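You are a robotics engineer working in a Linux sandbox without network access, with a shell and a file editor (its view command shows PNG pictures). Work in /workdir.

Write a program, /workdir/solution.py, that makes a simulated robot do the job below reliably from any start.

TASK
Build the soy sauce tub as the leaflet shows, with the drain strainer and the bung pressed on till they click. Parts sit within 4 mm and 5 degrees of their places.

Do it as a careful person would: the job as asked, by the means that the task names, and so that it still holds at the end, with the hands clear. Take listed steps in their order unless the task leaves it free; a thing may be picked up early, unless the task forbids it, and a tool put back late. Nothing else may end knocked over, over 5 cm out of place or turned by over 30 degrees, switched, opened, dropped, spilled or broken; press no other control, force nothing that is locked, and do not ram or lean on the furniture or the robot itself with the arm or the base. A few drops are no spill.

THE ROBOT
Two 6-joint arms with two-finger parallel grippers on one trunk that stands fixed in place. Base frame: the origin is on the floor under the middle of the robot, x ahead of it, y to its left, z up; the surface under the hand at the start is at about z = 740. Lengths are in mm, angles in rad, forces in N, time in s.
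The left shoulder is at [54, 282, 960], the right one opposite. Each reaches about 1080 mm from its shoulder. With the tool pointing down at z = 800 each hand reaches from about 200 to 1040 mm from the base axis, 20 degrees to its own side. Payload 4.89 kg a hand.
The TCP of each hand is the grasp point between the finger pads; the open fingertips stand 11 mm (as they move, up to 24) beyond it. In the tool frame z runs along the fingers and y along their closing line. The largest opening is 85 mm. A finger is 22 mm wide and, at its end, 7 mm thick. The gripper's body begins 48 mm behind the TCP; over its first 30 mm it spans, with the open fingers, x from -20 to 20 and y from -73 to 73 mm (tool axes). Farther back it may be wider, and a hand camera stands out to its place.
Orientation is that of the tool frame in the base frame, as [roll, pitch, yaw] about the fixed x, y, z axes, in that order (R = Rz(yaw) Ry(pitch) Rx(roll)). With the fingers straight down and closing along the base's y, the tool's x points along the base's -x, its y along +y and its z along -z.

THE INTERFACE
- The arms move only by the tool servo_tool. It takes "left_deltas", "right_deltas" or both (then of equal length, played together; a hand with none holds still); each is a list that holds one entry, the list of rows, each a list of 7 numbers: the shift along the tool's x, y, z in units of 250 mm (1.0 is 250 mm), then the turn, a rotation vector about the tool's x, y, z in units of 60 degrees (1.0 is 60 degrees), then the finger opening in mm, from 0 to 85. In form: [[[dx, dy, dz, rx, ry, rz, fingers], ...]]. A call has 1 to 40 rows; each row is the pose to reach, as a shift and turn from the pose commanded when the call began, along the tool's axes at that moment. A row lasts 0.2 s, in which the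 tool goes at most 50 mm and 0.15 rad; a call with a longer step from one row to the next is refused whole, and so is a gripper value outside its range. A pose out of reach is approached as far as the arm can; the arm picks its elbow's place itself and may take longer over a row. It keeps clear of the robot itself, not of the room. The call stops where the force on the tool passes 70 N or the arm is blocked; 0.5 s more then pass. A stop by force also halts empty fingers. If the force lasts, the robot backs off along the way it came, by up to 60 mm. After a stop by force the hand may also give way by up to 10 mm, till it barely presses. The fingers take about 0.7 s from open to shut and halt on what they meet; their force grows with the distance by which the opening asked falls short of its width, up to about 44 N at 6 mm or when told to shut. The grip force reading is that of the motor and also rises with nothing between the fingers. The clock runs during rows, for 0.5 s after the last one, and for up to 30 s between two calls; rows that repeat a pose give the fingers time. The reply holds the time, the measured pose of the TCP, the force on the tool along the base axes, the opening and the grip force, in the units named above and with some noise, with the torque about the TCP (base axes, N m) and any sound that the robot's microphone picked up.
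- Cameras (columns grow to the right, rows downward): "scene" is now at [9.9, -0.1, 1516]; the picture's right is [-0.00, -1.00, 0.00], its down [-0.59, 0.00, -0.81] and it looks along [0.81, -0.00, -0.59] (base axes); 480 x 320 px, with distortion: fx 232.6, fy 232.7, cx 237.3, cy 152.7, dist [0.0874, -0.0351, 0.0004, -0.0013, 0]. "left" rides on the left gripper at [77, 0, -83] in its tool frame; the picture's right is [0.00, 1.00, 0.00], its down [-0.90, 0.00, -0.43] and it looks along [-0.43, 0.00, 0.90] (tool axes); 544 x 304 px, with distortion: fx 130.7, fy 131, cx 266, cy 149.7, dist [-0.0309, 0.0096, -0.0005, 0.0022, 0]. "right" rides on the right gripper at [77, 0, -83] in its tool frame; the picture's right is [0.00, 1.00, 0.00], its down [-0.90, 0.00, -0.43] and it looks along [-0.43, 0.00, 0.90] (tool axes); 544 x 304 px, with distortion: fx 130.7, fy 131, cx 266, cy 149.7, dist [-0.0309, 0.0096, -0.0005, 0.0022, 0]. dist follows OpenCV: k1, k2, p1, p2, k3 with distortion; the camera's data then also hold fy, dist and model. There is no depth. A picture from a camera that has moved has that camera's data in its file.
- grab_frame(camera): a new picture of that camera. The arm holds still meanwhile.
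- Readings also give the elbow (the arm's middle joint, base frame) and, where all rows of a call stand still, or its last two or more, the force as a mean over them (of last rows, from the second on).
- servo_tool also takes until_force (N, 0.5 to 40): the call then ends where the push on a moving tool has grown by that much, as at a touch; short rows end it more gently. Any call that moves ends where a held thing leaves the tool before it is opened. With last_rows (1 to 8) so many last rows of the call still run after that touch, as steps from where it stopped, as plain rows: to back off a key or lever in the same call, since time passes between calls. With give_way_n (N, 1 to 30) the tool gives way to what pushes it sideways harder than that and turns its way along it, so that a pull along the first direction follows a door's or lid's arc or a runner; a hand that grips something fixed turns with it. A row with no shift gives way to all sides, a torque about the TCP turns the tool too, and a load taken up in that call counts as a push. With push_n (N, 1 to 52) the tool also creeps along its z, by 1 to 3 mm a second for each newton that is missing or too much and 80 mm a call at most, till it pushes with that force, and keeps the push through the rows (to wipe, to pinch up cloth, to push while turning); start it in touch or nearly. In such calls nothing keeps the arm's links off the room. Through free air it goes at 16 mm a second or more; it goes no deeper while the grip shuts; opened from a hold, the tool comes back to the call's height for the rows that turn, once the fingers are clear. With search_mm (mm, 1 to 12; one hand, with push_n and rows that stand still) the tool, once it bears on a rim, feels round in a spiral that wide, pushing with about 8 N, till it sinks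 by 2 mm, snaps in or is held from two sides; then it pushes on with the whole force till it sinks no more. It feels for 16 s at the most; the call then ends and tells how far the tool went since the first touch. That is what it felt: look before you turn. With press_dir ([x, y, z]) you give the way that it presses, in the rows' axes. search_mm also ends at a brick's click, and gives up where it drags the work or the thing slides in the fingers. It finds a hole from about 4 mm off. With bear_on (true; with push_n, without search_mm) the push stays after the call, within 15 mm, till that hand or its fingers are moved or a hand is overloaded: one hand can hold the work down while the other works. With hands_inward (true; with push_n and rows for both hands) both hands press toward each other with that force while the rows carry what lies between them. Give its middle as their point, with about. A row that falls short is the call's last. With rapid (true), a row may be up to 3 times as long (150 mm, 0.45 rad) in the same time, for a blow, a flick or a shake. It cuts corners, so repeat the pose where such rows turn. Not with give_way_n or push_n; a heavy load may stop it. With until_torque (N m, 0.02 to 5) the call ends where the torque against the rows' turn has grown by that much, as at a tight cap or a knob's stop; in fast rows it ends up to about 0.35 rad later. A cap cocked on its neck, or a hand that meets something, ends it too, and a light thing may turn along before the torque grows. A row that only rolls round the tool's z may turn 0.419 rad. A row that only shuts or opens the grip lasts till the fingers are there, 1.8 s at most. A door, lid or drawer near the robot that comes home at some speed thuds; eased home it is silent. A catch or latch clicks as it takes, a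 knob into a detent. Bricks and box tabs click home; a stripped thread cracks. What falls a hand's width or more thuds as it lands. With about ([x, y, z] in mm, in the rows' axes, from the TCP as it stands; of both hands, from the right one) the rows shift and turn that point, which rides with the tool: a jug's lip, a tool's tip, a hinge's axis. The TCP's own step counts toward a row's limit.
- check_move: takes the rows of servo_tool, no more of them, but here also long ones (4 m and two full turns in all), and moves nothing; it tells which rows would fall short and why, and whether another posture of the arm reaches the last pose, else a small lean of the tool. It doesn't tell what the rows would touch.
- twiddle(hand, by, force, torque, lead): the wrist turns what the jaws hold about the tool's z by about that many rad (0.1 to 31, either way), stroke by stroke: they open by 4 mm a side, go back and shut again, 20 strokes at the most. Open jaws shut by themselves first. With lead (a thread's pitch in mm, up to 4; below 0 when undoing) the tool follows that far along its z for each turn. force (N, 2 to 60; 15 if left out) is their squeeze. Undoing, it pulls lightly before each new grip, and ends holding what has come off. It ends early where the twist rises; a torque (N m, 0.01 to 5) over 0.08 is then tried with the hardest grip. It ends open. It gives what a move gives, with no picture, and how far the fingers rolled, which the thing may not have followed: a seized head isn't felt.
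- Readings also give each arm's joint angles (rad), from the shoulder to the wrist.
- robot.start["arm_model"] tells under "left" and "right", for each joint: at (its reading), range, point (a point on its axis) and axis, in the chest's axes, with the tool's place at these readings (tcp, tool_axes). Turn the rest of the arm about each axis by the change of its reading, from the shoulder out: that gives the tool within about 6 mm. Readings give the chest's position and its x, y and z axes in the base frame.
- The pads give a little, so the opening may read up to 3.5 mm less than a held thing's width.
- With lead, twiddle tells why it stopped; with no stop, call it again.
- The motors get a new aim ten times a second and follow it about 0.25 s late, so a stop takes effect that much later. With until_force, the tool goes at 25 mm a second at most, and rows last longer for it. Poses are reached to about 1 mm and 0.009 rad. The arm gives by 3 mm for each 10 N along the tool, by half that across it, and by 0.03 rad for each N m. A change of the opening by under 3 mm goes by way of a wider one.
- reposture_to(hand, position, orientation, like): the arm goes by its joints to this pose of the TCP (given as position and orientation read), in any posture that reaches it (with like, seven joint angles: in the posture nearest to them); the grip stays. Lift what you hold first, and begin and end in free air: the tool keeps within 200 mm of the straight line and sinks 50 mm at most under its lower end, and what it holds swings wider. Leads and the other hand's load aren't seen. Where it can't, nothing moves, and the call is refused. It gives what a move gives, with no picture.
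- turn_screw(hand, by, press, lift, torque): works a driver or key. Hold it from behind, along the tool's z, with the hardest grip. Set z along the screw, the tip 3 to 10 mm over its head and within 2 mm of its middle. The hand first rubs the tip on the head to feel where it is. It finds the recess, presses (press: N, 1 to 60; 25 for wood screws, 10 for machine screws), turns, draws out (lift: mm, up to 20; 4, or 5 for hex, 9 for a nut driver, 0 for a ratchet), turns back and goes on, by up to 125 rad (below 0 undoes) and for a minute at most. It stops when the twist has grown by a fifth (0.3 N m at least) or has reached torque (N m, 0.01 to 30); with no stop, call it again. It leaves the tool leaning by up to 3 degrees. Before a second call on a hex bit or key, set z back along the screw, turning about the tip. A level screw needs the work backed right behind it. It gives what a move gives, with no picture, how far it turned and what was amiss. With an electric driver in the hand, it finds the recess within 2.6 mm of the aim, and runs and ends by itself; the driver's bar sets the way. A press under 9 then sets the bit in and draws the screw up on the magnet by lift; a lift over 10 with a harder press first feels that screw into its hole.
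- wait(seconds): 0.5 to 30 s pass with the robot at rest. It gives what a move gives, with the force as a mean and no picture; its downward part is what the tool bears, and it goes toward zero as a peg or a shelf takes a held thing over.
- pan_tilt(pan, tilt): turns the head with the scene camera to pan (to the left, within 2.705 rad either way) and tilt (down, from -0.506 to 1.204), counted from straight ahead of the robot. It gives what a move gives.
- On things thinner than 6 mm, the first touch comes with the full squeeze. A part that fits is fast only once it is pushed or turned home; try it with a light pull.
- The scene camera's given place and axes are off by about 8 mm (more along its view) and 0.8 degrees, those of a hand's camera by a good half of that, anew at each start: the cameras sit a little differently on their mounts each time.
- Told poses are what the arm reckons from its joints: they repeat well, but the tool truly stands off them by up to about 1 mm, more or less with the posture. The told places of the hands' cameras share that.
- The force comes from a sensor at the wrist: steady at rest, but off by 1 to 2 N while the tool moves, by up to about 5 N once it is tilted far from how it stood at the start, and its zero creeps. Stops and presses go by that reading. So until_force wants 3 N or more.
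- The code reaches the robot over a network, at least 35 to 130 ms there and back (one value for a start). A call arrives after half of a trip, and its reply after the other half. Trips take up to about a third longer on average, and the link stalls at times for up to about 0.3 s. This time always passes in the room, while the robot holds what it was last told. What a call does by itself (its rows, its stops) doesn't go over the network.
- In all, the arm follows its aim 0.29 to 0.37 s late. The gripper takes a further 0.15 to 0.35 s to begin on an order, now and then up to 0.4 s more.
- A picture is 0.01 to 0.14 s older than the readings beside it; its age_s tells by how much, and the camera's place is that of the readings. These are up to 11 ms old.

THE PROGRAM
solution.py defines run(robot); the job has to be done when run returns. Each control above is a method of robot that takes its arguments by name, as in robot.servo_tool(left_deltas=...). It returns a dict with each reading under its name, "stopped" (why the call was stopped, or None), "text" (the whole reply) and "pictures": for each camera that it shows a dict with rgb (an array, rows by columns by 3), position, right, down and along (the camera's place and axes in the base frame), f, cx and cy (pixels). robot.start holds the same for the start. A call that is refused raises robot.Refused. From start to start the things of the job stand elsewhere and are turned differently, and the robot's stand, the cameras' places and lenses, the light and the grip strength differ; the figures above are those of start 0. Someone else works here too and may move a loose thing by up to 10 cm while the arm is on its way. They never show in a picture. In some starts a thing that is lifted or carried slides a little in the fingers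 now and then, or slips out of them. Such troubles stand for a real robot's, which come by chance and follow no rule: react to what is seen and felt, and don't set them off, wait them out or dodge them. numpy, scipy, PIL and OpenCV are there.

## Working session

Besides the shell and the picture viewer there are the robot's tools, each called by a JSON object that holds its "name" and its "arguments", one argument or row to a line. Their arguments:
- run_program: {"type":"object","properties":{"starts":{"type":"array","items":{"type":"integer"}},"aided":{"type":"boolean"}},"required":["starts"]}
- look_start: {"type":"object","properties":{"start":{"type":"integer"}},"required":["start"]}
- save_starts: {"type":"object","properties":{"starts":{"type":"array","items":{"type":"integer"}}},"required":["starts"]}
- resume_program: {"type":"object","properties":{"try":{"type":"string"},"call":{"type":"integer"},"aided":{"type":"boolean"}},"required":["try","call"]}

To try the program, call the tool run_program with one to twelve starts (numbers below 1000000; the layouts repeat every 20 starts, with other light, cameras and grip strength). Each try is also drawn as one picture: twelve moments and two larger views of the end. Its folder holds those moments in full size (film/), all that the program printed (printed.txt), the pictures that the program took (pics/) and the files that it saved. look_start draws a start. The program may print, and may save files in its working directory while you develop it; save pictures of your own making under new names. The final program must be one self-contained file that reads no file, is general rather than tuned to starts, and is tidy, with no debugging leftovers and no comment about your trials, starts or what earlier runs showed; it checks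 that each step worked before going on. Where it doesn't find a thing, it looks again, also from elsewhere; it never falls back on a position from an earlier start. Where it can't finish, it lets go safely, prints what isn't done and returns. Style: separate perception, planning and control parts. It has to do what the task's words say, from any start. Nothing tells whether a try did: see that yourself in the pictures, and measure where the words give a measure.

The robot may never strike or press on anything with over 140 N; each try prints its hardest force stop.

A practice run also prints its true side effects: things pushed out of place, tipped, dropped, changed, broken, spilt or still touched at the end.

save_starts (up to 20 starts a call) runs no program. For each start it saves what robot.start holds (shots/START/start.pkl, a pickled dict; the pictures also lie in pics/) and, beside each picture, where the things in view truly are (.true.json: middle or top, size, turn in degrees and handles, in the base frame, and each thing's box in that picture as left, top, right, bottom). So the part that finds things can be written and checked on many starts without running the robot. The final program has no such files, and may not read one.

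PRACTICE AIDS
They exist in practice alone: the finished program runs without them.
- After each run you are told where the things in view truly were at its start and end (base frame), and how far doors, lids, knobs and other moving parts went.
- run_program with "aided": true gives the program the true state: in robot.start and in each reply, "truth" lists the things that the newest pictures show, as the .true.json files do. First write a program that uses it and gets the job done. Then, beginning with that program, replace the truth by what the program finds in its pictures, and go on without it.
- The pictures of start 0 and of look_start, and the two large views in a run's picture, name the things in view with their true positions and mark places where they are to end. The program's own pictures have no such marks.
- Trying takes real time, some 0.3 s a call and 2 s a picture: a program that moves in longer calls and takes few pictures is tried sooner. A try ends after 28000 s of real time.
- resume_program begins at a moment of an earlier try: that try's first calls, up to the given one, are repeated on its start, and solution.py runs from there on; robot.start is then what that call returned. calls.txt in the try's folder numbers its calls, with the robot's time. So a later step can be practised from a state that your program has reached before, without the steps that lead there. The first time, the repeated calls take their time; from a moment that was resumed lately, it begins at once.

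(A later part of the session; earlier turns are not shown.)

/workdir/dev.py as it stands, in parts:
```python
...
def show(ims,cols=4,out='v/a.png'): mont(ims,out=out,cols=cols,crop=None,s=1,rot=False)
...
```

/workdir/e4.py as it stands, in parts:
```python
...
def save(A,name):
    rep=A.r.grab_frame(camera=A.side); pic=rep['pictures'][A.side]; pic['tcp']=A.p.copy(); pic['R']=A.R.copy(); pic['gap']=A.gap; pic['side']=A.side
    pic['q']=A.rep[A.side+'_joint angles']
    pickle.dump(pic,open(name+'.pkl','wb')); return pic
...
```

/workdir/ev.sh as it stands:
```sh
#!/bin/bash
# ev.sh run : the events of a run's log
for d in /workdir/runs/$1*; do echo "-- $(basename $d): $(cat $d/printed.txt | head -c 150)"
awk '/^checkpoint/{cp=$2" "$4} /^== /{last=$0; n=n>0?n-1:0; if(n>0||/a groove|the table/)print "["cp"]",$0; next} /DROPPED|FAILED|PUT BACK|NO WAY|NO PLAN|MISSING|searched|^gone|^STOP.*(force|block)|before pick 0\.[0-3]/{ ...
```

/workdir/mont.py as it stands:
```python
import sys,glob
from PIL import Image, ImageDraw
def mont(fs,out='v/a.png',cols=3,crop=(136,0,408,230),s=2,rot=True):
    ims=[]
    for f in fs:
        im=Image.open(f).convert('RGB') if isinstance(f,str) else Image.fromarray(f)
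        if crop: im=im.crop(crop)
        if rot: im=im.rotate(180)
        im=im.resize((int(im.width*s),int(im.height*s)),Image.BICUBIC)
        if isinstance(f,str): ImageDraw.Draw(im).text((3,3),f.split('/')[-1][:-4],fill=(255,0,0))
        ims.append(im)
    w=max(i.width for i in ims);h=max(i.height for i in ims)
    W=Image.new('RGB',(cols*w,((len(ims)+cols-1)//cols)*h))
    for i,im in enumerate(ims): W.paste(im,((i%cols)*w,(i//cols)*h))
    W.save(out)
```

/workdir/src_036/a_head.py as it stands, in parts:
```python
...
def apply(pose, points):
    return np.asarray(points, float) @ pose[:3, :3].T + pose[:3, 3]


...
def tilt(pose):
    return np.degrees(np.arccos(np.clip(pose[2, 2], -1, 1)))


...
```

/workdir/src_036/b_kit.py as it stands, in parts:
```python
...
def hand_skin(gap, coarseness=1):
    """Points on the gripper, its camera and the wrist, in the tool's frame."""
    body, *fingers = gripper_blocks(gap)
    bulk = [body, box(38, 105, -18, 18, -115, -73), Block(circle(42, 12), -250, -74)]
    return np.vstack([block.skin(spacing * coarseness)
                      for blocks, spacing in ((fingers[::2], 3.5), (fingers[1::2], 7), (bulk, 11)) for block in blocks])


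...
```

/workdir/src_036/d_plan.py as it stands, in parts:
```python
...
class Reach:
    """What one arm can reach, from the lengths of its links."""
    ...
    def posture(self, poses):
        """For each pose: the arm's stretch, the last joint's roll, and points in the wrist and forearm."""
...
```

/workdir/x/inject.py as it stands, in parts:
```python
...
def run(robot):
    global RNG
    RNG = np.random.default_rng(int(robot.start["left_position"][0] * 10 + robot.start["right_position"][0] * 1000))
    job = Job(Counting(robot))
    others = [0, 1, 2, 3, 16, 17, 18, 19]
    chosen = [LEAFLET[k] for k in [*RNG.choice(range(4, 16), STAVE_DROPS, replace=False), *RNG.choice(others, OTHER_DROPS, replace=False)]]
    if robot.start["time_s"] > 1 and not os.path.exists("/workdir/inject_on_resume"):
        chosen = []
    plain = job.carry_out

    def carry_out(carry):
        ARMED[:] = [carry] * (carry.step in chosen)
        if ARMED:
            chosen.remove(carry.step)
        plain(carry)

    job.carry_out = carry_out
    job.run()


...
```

```bash
cd /workdir; W=130 ./ev.sh 037_start42 | tail -60; ls runs/037_start42; cat runs/037_start42/printed.txt
```

```text
 DROPPED [847.8 39.2 880.4] 
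 searched stave 0.78 [922.8 45.7 772.1] 89.91 52.28 3
[14 295] == the table left [883.5 73.3] 135.16 12 632.00
 searched stave 0.87 [687.6 457.8 756.7] 89.93 99.22 3
[15 324] == stave 7 left [640.6 448.] 40.00 15.70 691.60
[20 402] == stave 11 left [818. 258.8] 10.00 11 828.30
 NO PLAN stave 12
 searched stave 0.62 [971. 100.4 757.2] 89.19 165.28 3
 NO PLAN stave 12
[20 402] == DRAG left [971. 100.4 757.2] [-103.9 60. 0.] 25.00
 searched stave 0.50 [972.2 100.2 756.8] 89.19 167.21 3
 searched stave 0.66 [972. 100. 750.9] 83.92 2.43 3
 NO PLAN stave 12
 searched stave 0.63 [972.2 99.6 750.4] 83.92 1.99 3
 NO PLAN stave 12
[21 449] == DRAG left [972.2 99.6 750.4] [-60. 103.9 0.] 25.00
 searched stave 0.85 [920.1 202.1 747.5] 89.28 157.18 3
[22 489] == a groove left [912.9 154.6] 60.00 34.60 1064.30
[24 518] == broad hoop right [869.7 -263.1] 0.00 3 1035.70
 DROPPED [860.3 -34.3 964.7] 
 searched broad hoop 0.70 [857.8 -35.4 825.2] 0.00 -4.66 3
[25 544] == narrow hoop right [700. -262.7] 0.00 3 1173.50
[27 571] == bung left [592. 228.3] 20.00 28 1228.00
 DROPPED [782.6 44.1 980.4] heard: thud
 searched bung 0.67 [845.4 77.8 744.6] 13.06 -144.11 3
[28 596] == bung left [846.1 77.9] 20.00 28 1275.90
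 before pick 0.39 76 [0.1 -0.4 0.1 -1.8 -0.4 0.8]
 searched bung 0.64 [842.9 78.1 755.3] 175.07 -77.49 3
[29 616] == the table left [842.7 78.2] 160.00 28 1317.00
 searched bung 0.71 [795.4 453. 753.9] 90.41 29.21 3
[30 646] == the table left [795.3 456.3] 70.00 28 1378.20
 STOP
 STOP
 STOP
 STOP
 STOP
 STOP
 STOP
 STOP
 STOP
 STOP
 STOP
 STOP
 PUT BACK
[31 694] == the table left [795.2 456.5] 70.00 28 1453.60
 STOP
 STOP
 STOP
 STOP
 STOP
 STOP
 STOP
 STOP
 STOP
 STOP
 STOP
 STOP
 STOP
 PUT BACK
[32 738] == bung left [795.3 459.6] 50.00 28 1522.10
calls.txt
cp0.pkl
cp1.pkl
cp10.pkl
cp11.pkl
cp12.pkl
cp13.pkl
cp14.pkl
cp15.pkl
cp16.pkl
cp17.pkl
cp18.pkl
cp19.pkl
cp2.pkl
cp20.pkl
cp21.pkl
cp22.pkl
cp23.pkl
cp24.pkl
cp25.pkl
cp26.pkl
cp27.pkl
cp28.pkl
cp29.pkl
cp3.pkl
cp30.pkl
cp31.pkl
cp32.pkl
cp33.pkl
cp4.pkl
cp5.pkl
cp6.pkl
cp7.pkl
cp8.pkl
cp9.pkl
film
film.png
log.txt
pics
printed.txt
solution.py
v0.pkl
v1.pkl
v10.pkl
v100.pkl
v101.pkl
v102.pkl
v103.pkl
v104.pkl
v105.pkl
v106.pkl
v107.pkl
v108.pkl
v109.pkl
v11.pkl
v110.pkl
v111.pkl
v112.pkl
v113.pkl
v114.pkl
v115.pkl
v116.pkl
v117.pkl
v118.pkl
v119.pkl
v12.pkl
v120.pkl
v121.pkl
v122.pkl
v123.pkl
v124.pkl
v125.pkl
v126.pkl
v127.pkl
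v128.pkl
v129.pkl
v13.pkl
v130.pkl
v131.pkl
v132.pkl
v133.pkl
v134.pkl
v135.pkl
v136.pkl
v137.pkl
v138.pkl
v139.pkl
v14.pkl
v140.pkl
v141.pkl
v142.pkl
v143.pkl
v144.pkl
v145.pkl
v146.pkl
v147.pkl
v148.pkl
v149.pkl
v15.pkl
v150.pkl
v151.pkl
v152.pkl
v153.pkl
v154.pkl
v155.pkl
v156.pkl
v157.pkl
v158.pkl
v159.pkl
v16.pkl
v160.pkl
v161.pkl
v162.pkl
v163.pkl
v164.pkl
v165.pkl
v166.pkl
v167.pkl
v168.pkl
v169.pkl
v17.pkl
v170.pkl
v171.pkl
v172.pkl
v173.pkl
v174.pkl
v175.pkl
v176.pkl
v177.pkl
v178.pkl
v179.pkl
v18.pkl
v180.pkl
v181.pkl
v182.pkl
v183.pkl
v184.pkl
v185.pkl
v186.pkl
v187.pkl
v188.pkl
v189.pkl
v19.pkl
v190.pkl
v191.pkl
v192.pkl
v193.pkl
v194.pkl
v195.pkl
v196.pkl
v197.pkl
v198.pkl
v199.pkl
v2.pkl
v20.pkl
v200.pkl
v201.pkl
v202.pkl
v203.pkl
v204.pkl
v205.pkl
v206.pkl
v207.pkl
v208.pkl
v209.pkl
v21.pkl
v210.pkl
v211.pkl
v212.pkl
v213.pkl
v214.pkl
v215.pkl
v216.pkl
v217.pkl
v218.pkl
v219.pkl
v22.pkl
v220.pkl
v221.pkl
v222.pkl
v223.pkl
v224.pkl
v225.pkl
v226.pkl
v227.pkl
v228.pkl
v229.pkl
v23.pkl
v24.pkl
v25.pkl
v26.pkl
v27.pkl
v28.pkl
v29.pkl
v3.pkl
v30.pkl
v31.pkl
v32.pkl
v33.pkl
v34.pkl
v35.pkl
v36.pkl
v37.pkl
v38.pkl
v39.pkl
v4.pkl
v40.pkl
v41.pkl
v42.pkl
v43.pkl
v44.pkl
v45.pkl
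v46.pkl
v47.pkl
v48.pkl
v49.pkl
v5.pkl
v50.pkl
v51.pkl
v52.pkl
v53.pkl
v54.pkl
v55.pkl
v56.pkl
v57.pkl
v58.pkl
v59.pkl
v6.pkl
v60.pkl
v61.pkl
v62.pkl
v63.pkl
v64.pkl
v65.pkl
v66.pkl
v67.pkl
v68.pkl
v69.pkl
v7.pkl
v70.pkl
v71.pkl
v72.pkl
v73.pkl
v74.pkl
v75.pkl
v76.pkl
v77.pkl
v78.pkl
v79.pkl
v8.pkl
v80.pkl
v81.pkl
v82.pkl
v83.pkl
v84.pkl
v85.pkl
v86.pkl
v87.pkl
v88.pkl
v89.pkl
v9.pkl
v90.pkl
v91.pkl
v92.pkl
v93.pkl
v94.pkl
v95.pkl
v96.pkl
v97.pkl
v98.pkl
v99.pkl
The stave slipped out of the hand; looking again.
The stave isn't seen where it was; looking again.
The stave couldn't be picked up; looking again.
The stave slipped out of the hand; looking again.
The stave is laid down for a better grip; looking again.
The stave lay too tight for a grip and is drawn aside; looking again.
The stave lay too tight for a grip and is drawn aside; looking again.
The broad hoop slipped out of the hand; looking again.
The bung slipped out of the hand; looking again.
The bung isn't seen where it was; looking again.
The bung is laid down for a better grip; looking again.
The bung didn't go in and is put back; looking again.
The bung didn't go in and is put back; looking again.
The tub is built.
```

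```bash
cd /workdir; awk '/^checkpoint 30 /{p=1} /^checkpoint 32 /{p=0} p' runs/037_start42/log.txt | sed -E 's/ +/ /g' | cut -c1-260 | head -60; grep -n "hardest press" runs/037_start42/log.txt | sed -E 's/.*hardest press/hardest press/' | uniq -c
```

```text
checkpoint 30 call 646
== the table left [795.3 456.3] 70.00 28 1378.20
 view 200 1389.00
before pick 0.78 76 [ 0.1 -0.1 -0.2 -0.4 -0.3 0. ]
gripped 27.50 [0. 0.3 0.3] [0.2 1.1 2. ]
lifted True 18.82 [0.3 1.7 1.4]
 view 201 1400.30
in hand 0.81 [ 0.9 -0.2 -1.4 0. 0.1 0. ]
STOP stopped in row 3 (left hand): the arm was blocked (hand on something outside); the commanded pose is now the measured one [-0.2 -1.1 -0.6]
mouth 4 [ 1. -0.2 12.9] [-0.2 -1.1 -0.6]
STOP stopped in row 1 (left hand): the arm was blocked; the commanded pose is now the measured one [-0.3 -1. -0.8]
push 4 15.92 [ 2.4 0.4 15.9] [-0.3 -1. -0.8]
STOP stopped in row 5 (left hand): the arm was blocked (hand on something outside); the commanded pose is now the measured one [ 1.8 0.3 -2.9]
push 4 15.22 [ 4.3 0.9 15.2] [ 1.8 0.3 -2.9]
 view 202 1405.20
in hand 0.77 [ 0.2 -0. -0.1 -0.1 -0.3 0. ]
STOP stopped in row 5 (left hand): the arm was blocked (hand on something outside); the commanded pose is now the measured one [-2.2 -2.2 1.8]
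mouth 6 [ 4.8 2.2 11.8] [-2.2 -2.2 1.8]
STOP stopped in row 5 (left hand): the arm was blocked (hand on something outside); the commanded pose is now the measured one [-0.4 -1.1 -0.8]
push 4 14.07 [ 6.9 2.9 14.1] [-0.4 -1.1 -0.8]
STOP stopped in row 5 (left hand): the arm was blocked (hand on something outside); the commanded pose is now the measured one [-0.3 -0.9 -1. ]
push 4 13.37 [ 8.8 3.8 13.4] [-0.3 -0.9 -1. ]
 view 203 1410.90
in hand 0.77 [-0.1 -0.1 0. 0. 0.2 -0. ]
STOP stopped in row 5 (left hand): the arm was blocked (hand on something outside); the commanded pose is now the measured one [-0.3 -0.8 -1.1]
mouth 8 [ 8.4 0.9 21.8] [-0.3 -0.8 -1.1]
STOP stopped in row 8 (left hand): the arm was blocked (hand on something outside); the commanded pose is now the measured one [-2.4 -1.8 0.8]
push 4 12.38 [ 9.2 1. 12.4] [-2.4 -1.8 0.8]
STOP stopped in row 1 (left hand): the arm was blocked; the commanded pose is now the measured one [-0.9 -0.8 -0.1]
push 4 12.08 [10.5 1.2 12.1] [-0.9 -0.8 -0.1]
 view 204 1417.60
in hand 0.79 [-0.2 0.1 0.1 0. 0.2 0. ]
STOP stopped in row 5 (left hand): the arm was blocked (hand on something outside); the commanded pose is now the measured one [ 0. 1. -2.4]
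mouth 8 [ 7. 0.6 12.6] [ 0. 1. -2.4]
STOP stopped in row 5 (left hand): the arm was blocked (hand on something outside); the commanded pose is now the measured one [-0.7 -0.6 -1.3]
push 4 14.31 [ 8.4 1.6 14.3] [-0.7 -0.6 -1.3]
STOP stopped in row 5 (left hand): the arm was blocked (hand on something outside); the commanded pose is now the measured one [-0.3 -1. -1.1]
push 4 13.41 [10.4 2. 13.4] [-0.3 -1. -1.1]
 view 205 1423.80
in hand 0.77 [ 0.4 0.1 -0.1 0. -0.2 0. ]
PUT BACK
 view 206 1428.70
in hand 0.49 [-0.3 -0.2 -0.1 -0.1 -0.2 -0.1]
SLID? 0.62 [ -1.5 -0.4 3.2 -3.8 -12.8 0. ]
 view 207 1430.80
in hand 0.66 [ 0.3 0.1 -1.1 -0.2 -0.6 0. ]
mouth 4 [-0.1 -0.5 -0.2] [-0.2 2.1 2.9]
push 5 2.47 [-0.5 -0.7 2.5] [0.1 1.9 3.6]
push 5 2.47 [-0.3 -0.5 2.5] [0.3 1.7 4.1]
 view 208 1445.40
 view 209 1447.20
 view 210 1449.30
 view 211 1451.30
 view 212 1453.60
follow stave tray [85.3 83.1 79.7 35. 40.7 41.7] [ 0. -0. -0. 0. 0. -0.]
checkpoint 31 call 694
== the table left [795.2 456.5] 70.00 28 1453.60
 view 213 1460.10
before pick 0.67 76 [ 0. 0.1 -3.2 2.9 -0.2 -0.1]
gripped 27.50 [ 0.2 -0.5 0. ] [0.1 1.6 2. ]
      1 hardest press of base, trunk or arm so far: 95 N | stops so far: 25
```

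```bash
cd /workdir; sed -n 648,664p runs/037_start42/calls.txt | cut -c1-250; cat src/y_dbg.py | head -97; sed -n 1,60p dev.py
```

```text
648 1389.0 s servo_tool
649 1389.1 s grab_frame
650 1391.8 s servo_tool
651 1393.4 s servo_tool
652 1395.3 s servo_tool
653 1400.3 s servo_tool
654 1400.4 s grab_frame
655 1401.6 s servo_tool
656 1402.4 s servo_tool
657 1403.8 s servo_tool
658 1405.2 s servo_tool
659 1405.2 s grab_frame
660 1406.7 s servo_tool
661 1408.2 s servo_tool
662 1409.6 s servo_tool
663 1410.9 s servo_tool
664 1411.0 s grab_frame


import os, pickle
np.set_printoptions(precision=1, suppress=True, linewidth=170)
VIEW_COUNT = itertools.count()
CALLS = [0]


def note(*items):
    with open("log.txt", "a") as file:
        print(*["%.2f" % item if isinstance(item, (float, np.floating)) else item for item in items], file=file)


def extra(arm):
    return " | ".join(line for line in arm.reply["text"].split("\n") if not line.startswith(
        ("left_", "right_", "time_s", "chest", "head", "truth", "left j", "right j")))[:400]


def note_stop(arm):
    stop = arm.reply["stopped"]
    if stop and "as much as was asked" not in stop:
        note("STOP", stop, arm.force)


def keep_view(arm, picture):
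    number = next(VIEW_COUNT)
    note("  view", number, arm.reply["time_s"])
    picture = dict(picture, truth=arm.seen.get("truth"))
    pickle.dump(dict(picture, tool=arm.pose, gap=arm.gap, side=arm.side, camera=vars(arm.camera)), open(f"v{number}.pkl", "wb"))


def note_truth(arm, thing, tub):
    truth = arm.seen.get("truth")
    if truth:
        things = truth["things"] if isinstance(truth, dict) else truth
        middle = apply(thing.pose, (thing.kind.skin.min(0) + thing.kind.skin.max(0)) / 2)
        near = min(things, key=lambda t: np.linalg.norm(t["centre"] - middle))
        base = [t for t in things if t["name"] == "tub bottom"]
        note("  truth", near["name"], (near["centre"] - middle) @ thing.pose[:3, :3], near["yaw"] + 90 - heading(thing.pose), near.get("size"),
             "tub", base and base[0]["centre"] - apply(tub, (-36, 0, 40)))


class Counting:
    def __init__(self, robot):
        self._robot = robot

    def __getattr__(self, name):
        value = getattr(self._robot, name)
        if name in ("start", "Refused"):
            return value

        def call(*a, **k):
            CALLS[0] += 1
            return value(*a, **k)
        return call


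CHECKS = itertools.count()


def checkpoint(job):
    number = next(CHECKS)
    note("checkpoint", number, "call", CALLS[0])
    name = lambda kind: kind and kind.name
    state = dict(calls=CALLS[0], sounds=list(job.sounds),
                 things=[(t.kind.name, t.pose, name(t.on), t.step and LEAFLET.index(t.step)) for t in job.bench.things],
                 arms=[(a.aim, a.opening, vars(a.camera), a in job.parked) for a in job.arms])
    pickle.dump(state, open(f"cp{number}.pkl", "wb"))


KINDS = {kind.name: kind for kind in (TUB, STAVE_TRAY, HOOP_TRAY, *PARTS)}


def load_things(state):
    things = []
    for name, pose, on, step in state["things"]:
        things.append(Thing(KINDS[name], pose, KINDS.get(on)))
        things[-1].step = None if step is None else LEAFLET[step]
    return things


def restore(job):
    if job.arms[0].robot.start["time_s"] < 1:
        return False
    states = [pickle.load(open(path, "rb")) for path in open("/workdir/resume.txt").read().split()]
    state = min(states, key=lambda s: sum(np.linalg.norm(difference(a.pose, b[0])) for a, b in zip(job.arms, s["arms"])))
    job.bench.things, CALLS[0] = load_things(state), state["calls"]
    for arm, (aim, opening, camera, parked) in zip(job.arms, state["arms"]):
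        arm.aim, arm.opening = aim, opening
        vars(arm.camera).update(camera)
        if parked:
            job.parked.add(arm)
    return True


def sabotage(job, arm, way, step):
    pass
import pickle,glob,sys,os
from PIL import Image
from mont import mont
for f in sorted(glob.glob('/workdir/src/[a-y]_*.py')): exec(compile(open(f).read(),f,'exec'))
np.set_printoptions(precision=2,suppress=True,linewidth=170)
MOUNT=np.eye(4); MOUNT[:3,:3]=Rotation.from_matrix(np.array([[0,1,0],[-.903,0,-.4297],[-.4297,0,.903]]).T).as_matrix(); MOUNT[:3,3]=77,0,-83
H2={'right':np.array([1.057, -3.512, 3.21, 0.57*.573, -0.018*.573, -0.492*.573]),'left':np.array([3.736, 2.914, 5.36, 0.144*.573, -0.248*.573, -0.478*.573])}
def cam(m):
    c=Camera(); c.mount_error=m; return c
def V2(n,run='runs/006_start2'):
    p=pickle.load(open(f'{run}/{n}.pkl','rb'))
    side=p.get('side') or ('left' if n.split('_')[0] in('lid','bung','dish','stave') else 'right')
    v=View(p,np.eye(4),p.get('gap',85),cam(H2[side])); v.tool=v.told@inverse(MOUNT); return v
def overlay(view,items,s=5,size=None,name='',reach=1.5,cen=None,gamma=.7,screens=()):
    E=[(Edges(view,sh,po,reach,screens),po) for sh,po in items]
    uv=np.concatenate([view.project(apply(po,e.points)) for e,po in E])
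    if not len(uv): uv=np.concatenate([view.project(apply(po,sh.points)) for sh,po in items])
    c=(uv.min(0)+uv.max(0))/2 if cen is None else view.project(np.array(cen,float))
    if s is None: s=min(np.array(size)/(np.ptp(uv,axis=0)+14))
    size=size or (400,400)
    M=np.array([[-s,0,s*c[0]+size[0]/2],[0,-s,s*c[1]+size[1]/2]])
    im=cv2.warpAffine(view.rgb,M,size,flags=cv2.INTER_CUBIC)
    im=np.ascontiguousarray((255*np.clip(im,0,1)**gamma).astype(np.uint8))
    for e,po in E:
        if not len(e.points): continue
        m=e.misses(inverse(view.pose)@po)
        for q,ok in zip(view.project(apply(po,e.points))@M[:,:2].T+M[:,2],(np.abs(m)<.7)&(e.strength>.05)):
            cv2.circle(im,(int(q[0]*16),int(q[1]*16)),14,(0,255,255) if ok else (255,0,255),-1,cv2.LINE_AA,4)
    cv2.putText(im,name,(3,12),0,.45,(255,0,0),1)
    return im
def show(ims,cols=4,out='v/a.png'): mont(ims,out=out,cols=cols,crop=None,s=1,rot=False)
def fitdims(make,views,x0,spread,reaches=(2.5,2,1.5,1.5,1.2)):
    """make(x)->(shape,pose); linearised by re-matching nearest points"""
    x=np.array(x0,float); spread=np.array(spread,float)
    for reach in reaches:
        sh,po=make(x); E=[Edges(v,sh,po,reach) for v in views]; W=apply(po,sh.points)
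        D=[]
        for k in range(len(x)):
            s2,p2=make(x+1e-4*np.eye(len(x))[k]); W2=apply(p2,s2.points)
            from scipy.spatial import cKDTree
            d,j=cKDTree(W2).query(W); D.append((W2[j]-W)/1e-4*(d<1e-2)[:,None])
        D=np.array(D); xl=x.copy()
        def res(y):
            Wy=W+np.tensordot(y-xl,D,1)
            return np.concatenate([np.sum((e.view.project(Wy[e.index])-e.found)*e.across,1) for e in E])
        x,cov=solve(res,x,spread,np.concatenate([e.weight for e in E]),.5*reach,np.array(x0,float))
    return x,np.sqrt(np.diag(cov))
import json,time
def startviews(st):
    d=pickle.load(open(f'shots/{st}/start.pkl','rb')); out=[]
    for s in ('left','right'):
        v=View(d['pictures'][s],np.eye(4),85,Camera()); v.tool=v.told@inverse(MOUNT); out.append(v)
    return out
def truetub(st):
    t=json.load(open(f'shots/{st%20}/pics/000_scene.true.json'))['things'][0]
    return upright(*t['centre'][:2],740,t['yaw']+90)@shift(36)
def loadview(f,m):
    p=pickle.load(open(f,'rb')); return View(p,p['tool'],p['gap'],m)
def survey(st):
    r=f'runs/011_start{st}'; S=[];C=[]; tubs=[]
```

```bash
cd /workdir; grep -l "blocked" runs/*/log.txt | head -30; for f in $(grep -l "blocked" runs/*/log.txt); do echo $f $(grep -c blocked $f); done; sed -n 1,259p src/b_kit.py | grep -n "def hand_skin" 
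```

```text
runs/037_start41/log.txt
runs/037_start42/log.txt
runs/037_start41/log.txt 1
runs/037_start42/log.txt 25
28:def hand_skin(gap, coarseness=1):
```

```bash
cd /workdir; sed -n 1,75p src/b_kit.py; grep -B8 -A3 blocked runs/037_start41/log.txt | sed -E 's/ +/ /g' | cut -c1-220; cat > x/blk.py <<'E'
import sys; sys.path.insert(0,'/workdir')
from dev import *
for run,ns in (('037_start42',(200,201,202,203,204,205,206,213,214,215)),):
    for n in ns:
        p=pickle.load(open(f'runs/{run}/v{n}.pkl','rb')); T=p['tool']; R=Reach(p['side'])
        s,r,pts=R.posture(T[None])
        print(n,p['side'],T[:3,3],'lean',180-tilt(T),'pointing',T[:3,2],'x',T[:3,0],'stretch',s,'roll',r,'z',pts[0,:,2]-740,'skin low',apply(T,hand_skin(28))[:,2].min()-740)
        print('    ',pts[0].round().tolist())
E
python x/blk.py
```

```text
# ======================================================================================================
# The hand and the kit
# ======================================================================================================

CAMERA, PADS = np.array([77.0, 0.0, -83.0, 1.0]), shift(z=14)


def finger_length(gap):
    """How far the fingertips stand beyond the TCP at this opening."""
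    return np.interp(gap, [0, 10, 20, 30, 40, 50, 60, 70, 85], [24, 24, 23.5, 22.6, 21.4, 19.9, 17.9, 15.5, 11])


def gripper_blocks(gap, spare=0.0):
    """The gripper in the tool's frame, with its fingers oversize by `spare`."""
    half, tip = gap / 2, finger_length(gap)
    blocks = [box(-21, 21, -64 - gap / 8, 64 + gap / 8, -140, -46)]
    for pose in (turn(), turn(z=180)):
        pad = rectangle(-11 - spare, 11 + spare, half - spare / 3, half + 8 + 2 * spare)
        blocks.append(Block(pad, -48, tip + spare, pose=pose))
        blocks.append(Block(rectangle(-21, 21, max(half - 25, 0), half + 45), -48, tip - 36,
                            rectangle(-15, 15, half + 1, half + 22), pose))
    return blocks


@functools.cache
def hand_skin(gap, coarseness=1):
    """Points on the gripper, its camera and the wrist, in the tool's frame."""
    body, *fingers = gripper_blocks(gap)
    bulk = [body, box(38, 105, -18, 18, -115, -73), Block(circle(42, 12), -250, -74)]
    return np.vstack([block.skin(spacing * coarseness)
                      for blocks, spacing in ((fingers[::2], 3.5), (fingers[1::2], 7), (bulk, 11)) for block in blocks])


def droop(middle, angle, swivel=0.0):
    """In the tool's frame: the turn about the pads of a hoop, with its middle there, that hangs from its wall."""
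    return PADS @ turn(np.sign(middle[1]) * angle, swivel) @ inverse(PADS)


class Grip:
    """Ways to hold a part across one width: the tool's poses in the part's frame, and how ill each holds.
    Fingers that hold the part stop at the gap `least` or before."""

    def __init__(self, width, tools, costs, room, least=None):
        self.width, self.tools, self.costs = width, np.array(tools), np.array(costs, float)
        self.opening, self.release = round(width + room), round(width + 7)
        self.least = least or max(width - 3.5, width / 2)


def from_above(width, low, middle=(0, 0), headings=range(0, 360, 15), room=14, max_lean=50):
    """Grips on an upright part: the fingers close round `middle` along one of the headings, and their tips go
    no lower than `low`. The hand may lean about the closing line."""
    tools, costs = [], []
    for lean, heading_ in itertools.product(range(-max_lean, max_lean + 1, 5), headings):
        back = finger_length(width) - (9 - 11 * abs(np.sin(np.radians(lean)))) / np.cos(np.radians(lean))
        tools.append(upright(*middle, low + 9, heading_ - 90) @ turn(y=180 + lean) @ shift(z=-back))
        costs.append(max(65 - np.linalg.norm((tools[-1] @ CAMERA)[:2] - middle), 0) / 3)
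    return Grip(width, tools, costs, room)


def from_all_round(skin, width, line, headings=(0,)):
    """Grips from every side on a part with that skin: the fingers close along the y axis of the pose `line`,
    which may be turned by the headings about the part's z. The more of the pads bears, the better they hold;
    their rims don't count, since they slide off."""
    tools, costs, tip = [], [], finger_length(width)
    for flip, angle, depth in itertools.product((0, 180), range(0, 360, 10), (9, 6, 3, 0, -3, -6, -9)):
        tool = line @ turn(z=flip) @ turn(y=angle) @ shift(z=depth - tip)
        x, y, z = apply(inverse(tool), skin).T
        between = (np.abs(x) < 11) & (z < tip) & (z > tip - 30) & (np.abs(y) < width / 2 + 12)
        held = y[between & (np.abs(x) < 9) & (z < tip - 3.5)]
        bearing = min(np.sum(held > width / 2 - 2), np.sum(held < 2 - width / 2))
        if bearing >= 4 and np.abs(y[between]).max() < width / 2 + 1.5:
            tools += [turn(z=heading_) @ tool for heading_ in headings]
            costs += [20 + 150 / np.sqrt(bearing)] * len(headings)
 view 72 470.10
 view 73 477.10
identify stave free 0.84 [861.6 473. 746.8] 90.10 hints [83.1]
searched stave 0.83 [861.5 473. 747. ] 91.17 117.66 3
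checkpoint 11 call 242
== a groove left [904.2 450.9] 40.00 36.80 477.10
 view 74 489.50
before pick 0.94 103 [-1.2 0.3 0.1 0.1 1.2 0.1]
STOP stopped in row 5 (left hand): the arm was blocked (forearm on something outside); the commanded pose is now the measured one [-0.4 -0.7 0.2]
PICK FAILED [ 2.1 1.4 22.7] [-0.4 -0.7 0.2]
 view 75 501.40
 view 76 503.40
200 left [799.5 441.3 811.7] lean 24.647757623093582 pointing [-0.23  0.35 -0.91] x [-0.06 -0.94 -0.34] stretch [695.82] roll [-85.9] z [291.65 313.3  313.3  294.64] skin low 41.94412573281704
     [[856.0, 358.0, 1032.0], [759.0, 349.0, 1053.0], [747.0, 482.0, 1053.0], [609.0, 470.0, 1035.0]]
201 left [685.4 473.8 784.2] lean 69.73436403729518 pointing [ 0.25 -0.91 -0.35] x [ 0.08 -0.34  0.94] stretch [545.36] roll [-38.9] z [128.02 200.53 200.53 204.43] skin low 25.81872518429236
     [[626.0, 693.0, 868.0], [572.0, 650.0, 941.0], [489.0, 756.0, 941.0], [403.0, 689.0, 944.0]]
202 left [690.1 476.4 784.5] lean 69.28922784281303 pointing [ 0.25 -0.9  -0.35] x [ 0.07 -0.35  0.93] stretch [546.85] roll [-38.97] z [130.08 200.9  200.9  204.72] skin low 25.50795145243478
     [[629.0, 694.0, 870.0], [573.0, 651.0, 941.0], [491.0, 756.0, 941.0], [405.0, 689.0, 945.0]]
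203 left [693.9 479.4 783.3] lean 68.57179144557989 pointing [ 0.26 -0.89 -0.37] x [ 0.04 -0.37  0.93] stretch [547.7] roll [-38.87] z [131.71 200.45 200.45 204.36] skin low 23.49670457859986
     [[631.0, 696.0, 872.0], [574.0, 651.0, 940.0], [492.0, 757.0, 940.0], [405.0, 689.0, 944.0]]
204 left [695.5 475.4 784.2] lean 68.49659995861754 pointing [ 0.26 -0.89 -0.37] x [ 0.05 -0.37  0.93] stretch [547.15] roll [-39.93] z [132.91 201.01 201.01 204.81] skin low 24.554059866014768
     [[633.0, 692.0, 873.0], [575.0, 647.0, 941.0], [493.0, 753.0, 941.0], [407.0, 687.0, 945.0]]
205 left [696.1 477.4 783.1] lean 68.72096608617969 pointing [ 0.26 -0.9  -0.36] x [ 0.04 -0.37  0.93] stretch [549.22] roll [-38.74] z [130.92 199.66 199.66 203.73] skin low 23.27025954236683
     [[634.0, 694.0, 871.0], [576.0, 650.0, 940.0], [494.0, 756.0, 940.0], [407.0, 689.0, 944.0]]
206 left [801.8 442.  793.6] lean 24.355644871566426 pointing [-0.24  0.34 -0.91] x [-0.06 -0.94 -0.33] stretch [696.62] roll [-85.78] z [274.06 295.94 295.94 280.75] skin low 23.82354555526615
     [[859.0, 360.0, 1014.0], [762.0, 351.0, 1036.0], [749.0, 485.0, 1036.0], [612.0, 472.0, 1021.0]]
213 left [800.3 442.3 811.7] lean 24.648946271527308 pointing [-0.24  0.34 -0.91] x [-0.07 -0.94 -0.33] stretch [698.41] roll [-85.67] z [291.65 313.97 313.97 295.18] skin low 41.8348922777235
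     [[859.0, 360.0, 1032.0], [762.0, 351.0, 1054.0], [749.0, 484.0, 1054.0], [611.0, 471.0, 1035.0]]
214 left [685.3 473.3 784.2] lean 69.79371817131806 pointing [ 0.25 -0.91 -0.35] x [ 0.08 -0.34  0.94] stretch [544.47] roll [-38.92] z [127.79 200.22 200.22 204.17] skin low 25.807130525119078
     [[625.0, 692.0, 868.0], [571.0, 650.0, 940.0], [488.0, 755.0, 940.0], [403.0, 688.0, 944.0]]
215 left [691.7 475.3 783.3] lean 69.36089131136406 pointing [ 0.25 -0.9  -0.35] x [ 0.05 -0.35  0.93] stretch [547.73] roll [-38.41] z [128.6  199.29 199.29 203.43] skin low 24.078259998716476
     [[630.0, 693.0, 869.0], [574.0, 650.0, 939.0], [492.0, 756.0, 939.0], [406.0, 689.0, 943.0]]
```

```bash
cd /workdir; cat > x/blk.py <<'E'
import sys; sys.path.insert(0,'/workdir')
from dev import *
ims=[]
for run,ns in (('037_start41',(74,)),('037_start42',(201,204))):
    for n in ns:
        p=pickle.load(open(f'runs/{run}/v{n}.pkl','rb')); T=p['tool']; R=Reach(p['side'])
        s,r,pts=R.posture(T[None])
        print(n,p['side'],T[:3,3],'lean',180-tilt(T),'pointing',T[:3,2],'x',T[:3,0],'stretch',s,'roll',r,'z',pts[0,:,2]-740,'skin low',apply(T,hand_skin(28))[:,2].min()-740)
        print('    ',pts[0].round().tolist())
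E
python x/blk.py; ls runs/037_start42/film runs/037_start41/film
```

```text
74 left [865.1 471.6 791. ] lean 50.99584730536512 pointing [ 0.69 -0.36 -0.63] x [ 0.56 -0.29  0.78] stretch [565.72] roll [-141.61] z [203.31 142.82 142.82 158.25] skin low 27.968334781940825
     [[699.0, 560.0, 943.0], [626.0, 527.0, 883.0], [571.0, 649.0, 883.0], [469.0, 603.0, 898.0]]
201 left [685.4 473.8 784.2] lean 69.73436403729518 pointing [ 0.25 -0.91 -0.35] x [ 0.08 -0.34  0.94] stretch [545.36] roll [-38.9] z [128.02 200.53 200.53 204.43] skin low 25.81872518429236
     [[626.0, 693.0, 868.0], [572.0, 650.0, 941.0], [489.0, 756.0, 941.0], [403.0, 689.0, 944.0]]
204 left [695.5 475.4 784.2] lean 68.49659995861754 pointing [ 0.26 -0.89 -0.37] x [ 0.05 -0.37  0.93] stretch [547.15] roll [-39.93] z [132.91 201.01 201.01 204.81] skin low 24.554059866014768
     [[633.0, 692.0, 873.0], [575.0, 647.0, 941.0], [493.0, 753.0, 941.0], [407.0, 687.0, 945.0]]
runs/037_start41/film:
00_0s.png
01_72s.png
02_113s.png
03_195s.png
04_328s.png
05_456s.png
06_710s.png
07_928s.png
08_1152s.png
09_1434s.png
10_1685s.png
11_2030s.png

runs/037_start42/film:
00_0s.png
01_39s.png
02_101s.png
03_174s.png
04_247s.png
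05_349s.png
06_546s.png
07_751s.png
08_989s.png
09_1157s.png
10_1356s.png
11_1583s.png
```

View /workdir/runs/037_start42/film.png

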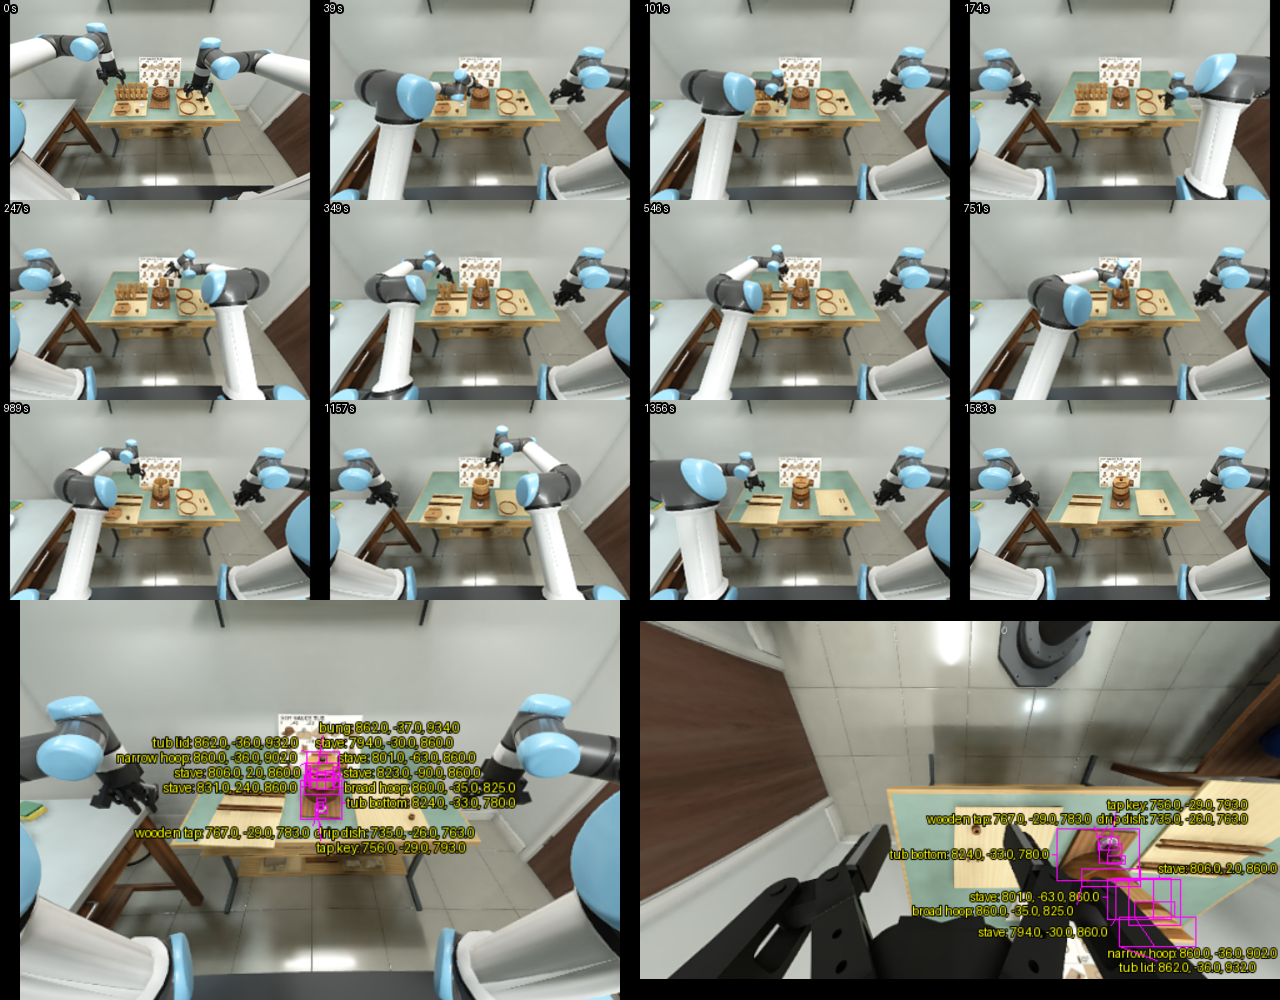

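```bash
cd /workdir; cat > x/rooms.py <<'E'
from PIL import Image
ims=[Image.open(f'shots/{k}/pics/000_scene.png').convert('RGB').resize((360,240)) for k in range(20)]
W=Image.new('RGB',(1440,1200))
for k,im in enumerate(ims): W.paste(im,(k%4*360,k//4*240))
W.save('v/a.png')
E
python x/rooms.py; grep -n "LEAFLET_SPACE" src/*.py; grep -n "def wary_room" -A14 src/c_see.py;  grep -n "def room" -A6 src/c_see.py
```

```text
src/b_kit.py:208:LEAFLET_SPACE = Block(rectangle(975, 1250, -285, 240), TABLE, 1010, rectangle(1131, 1250, -285, 240))
src/c_see.py:383:        indices[self._draw(LEAFLET_SPACE, np.eye(4))] = 0
src/d_plan.py:90:        self._add(LEAFLET_SPACE, shift(*-self.CORNER))
538:    def wary_room(self):
539-        """The room with space for a stray part on and beside all that is known."""
540-        room = Room(self.solids(), TRAY + 50)
541-        room.heights = cv2.dilate(room.heights, np.ones((81, 81), np.uint8)) + 60
542-        return room
543-
544-    def put(self, kind, pose):
545-        """Notes the tub or a tray at that pose, with all that it carries."""
546-        fixture = self.the(kind)
547-        if fixture is None:
548-            self.things.append(Thing(kind, pose))
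549-            return
550-        for thing in self.things:
551-            if thing.on is kind:
552-                thing.pose = pose @ inverse(fixture.pose) @ thing.pose
535:    def room(self, without=None):
536-        return Room(self.solids(without))
537-
538-    def wary_room(self):
539-        """The room with space for a stray part on and beside all that is known."""
540-        room = Room(self.solids(), TRAY + 50)
541-        room.heights = cv2.dilate(room.heights, np.ones((81, 81), np.uint8)) + 60
```

View /workdir/v/a.png

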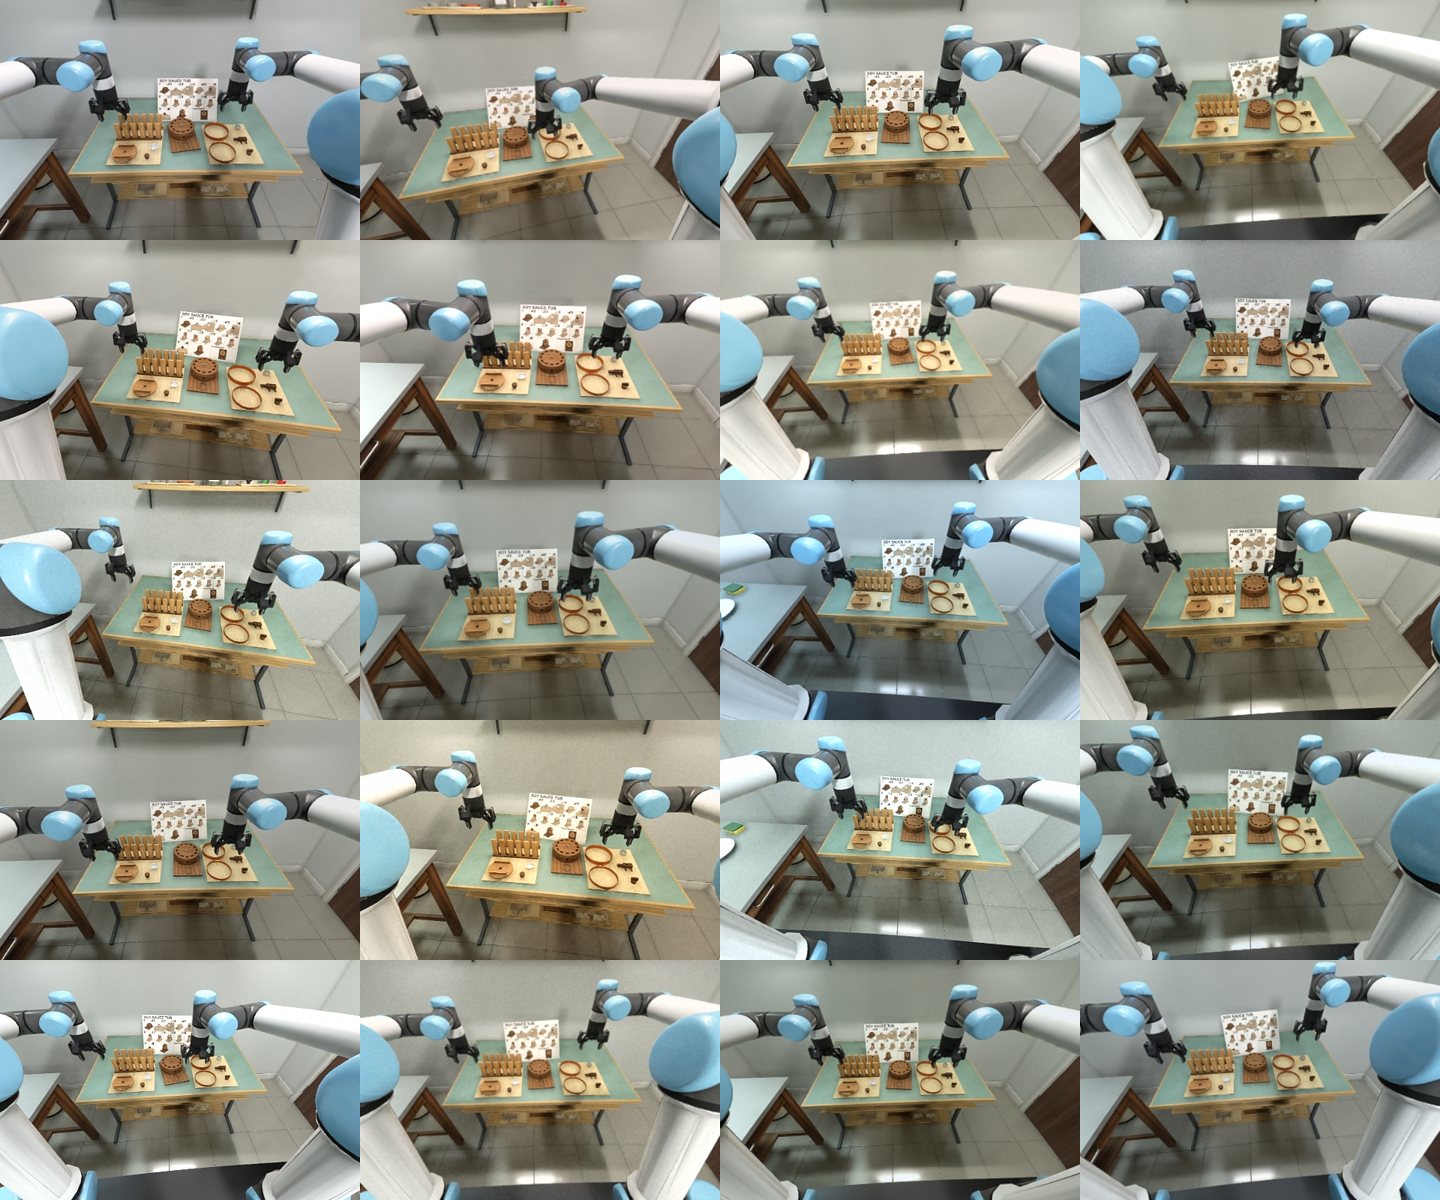

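```bash
cd /workdir; cat > x/side.py <<'E'
import sys; sys.path.insert(0,'/workdir')
from dev import *
ims=[]
for k in (0,10,14,5):
    j=json.load(open(f'shots/{k}/pics/000_scene.json'))
    im=np.array(Image.open(f'shots/{k}/pics/000_scene.png').convert('RGB'))
    R=np.array([j['right'],j['down'],j['along']]); c=np.array(j['position'])
    K=np.array([[j.get('fx',j.get('f')),0,j['cx']],[0,j['fy'],j['cy']],[0,0,1]])
    # ortho at z=818
    xs,ys=np.meshgrid(np.arange(1000,200,-2.),np.arange(1100,300,-2.),indexing='ij')
    P=np.stack([xs,ys,0*xs+818],-1).reshape(-1,3)
    uv,_=cv2.projectPoints((P-c)@R.T,np.zeros(3),np.zeros(3),K,np.array(j['dist'],float))
    uv=uv.reshape(400,400,2).astype(np.float32)
    o=cv2.remap(im,uv[...,0],uv[...,1],cv2.INTER_LINEAR)
    for x in range(300,1000,100): cv2.line(o,(0,(1000-x)//2),(399,(1000-x)//2),(255,0,0),1); cv2.putText(o,str(x),(0,(1000-x)//2),0,.35,(255,255,0))
    for y in range(400,1100,100): cv2.line(o,((1100-y)//2,0),((1100-y)//2,399),(255,0,0),1); cv2.putText(o,str(y),((1100-y)//2,10),0,.35,(255,255,0))
    ims.append(o)
show(ims,cols=2)
E
python x/side.py; sed -n 200,215p src/b_kit.py
```

```text
    """A hoop is held by its wall."""
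    grips = [from_above(3, low, radius * point, (angle, angle + 180), 10, 20)
             for angle, point in zip(ALL_ROUND, circle(1, len(ALL_ROUND)))]
    return Kind(name, Shape(ring(radius - 1, radius + 1, 0, height), spacing=4), COPPER, 0, 0, grips,
                [(3, shift(0, radius, height / 2), ALL_ROUND)])


TABLE_TOP = box(570, 1330, -670, 550, 700, TABLE)
LEAFLET_SPACE = Block(rectangle(975, 1250, -285, 240), TABLE, 1010, rectangle(1131, 1250, -285, 240))
MORTISES = [(rectangle(-5.5, 5.5, -10.5, 10.5), slot_pose(angle), 1) for angle in range(0, 360, 30)]
SPIGOT_HOLE = (rectangle(-7, 7, -7, 7), shift(-DRUM_RADIUS, 0, SPIGOT_HEIGHT) @ turn(y=-90), 1)
MORTISE_RING = Shape(outlines=MORTISES, spacing=2.5)
TUB_FRONT = Shape([box(-161, -60, -89, 89, 0, BOARD_TOP)], [SPIGOT_HOLE],
                  [box(-100, 89, -89.5, 89.5, 0, BOARD_TOP + 0.5), cylinder(DRUM_RADIUS, BOARD_TOP, DRUM_TOP)],
                  spacing=3)
```

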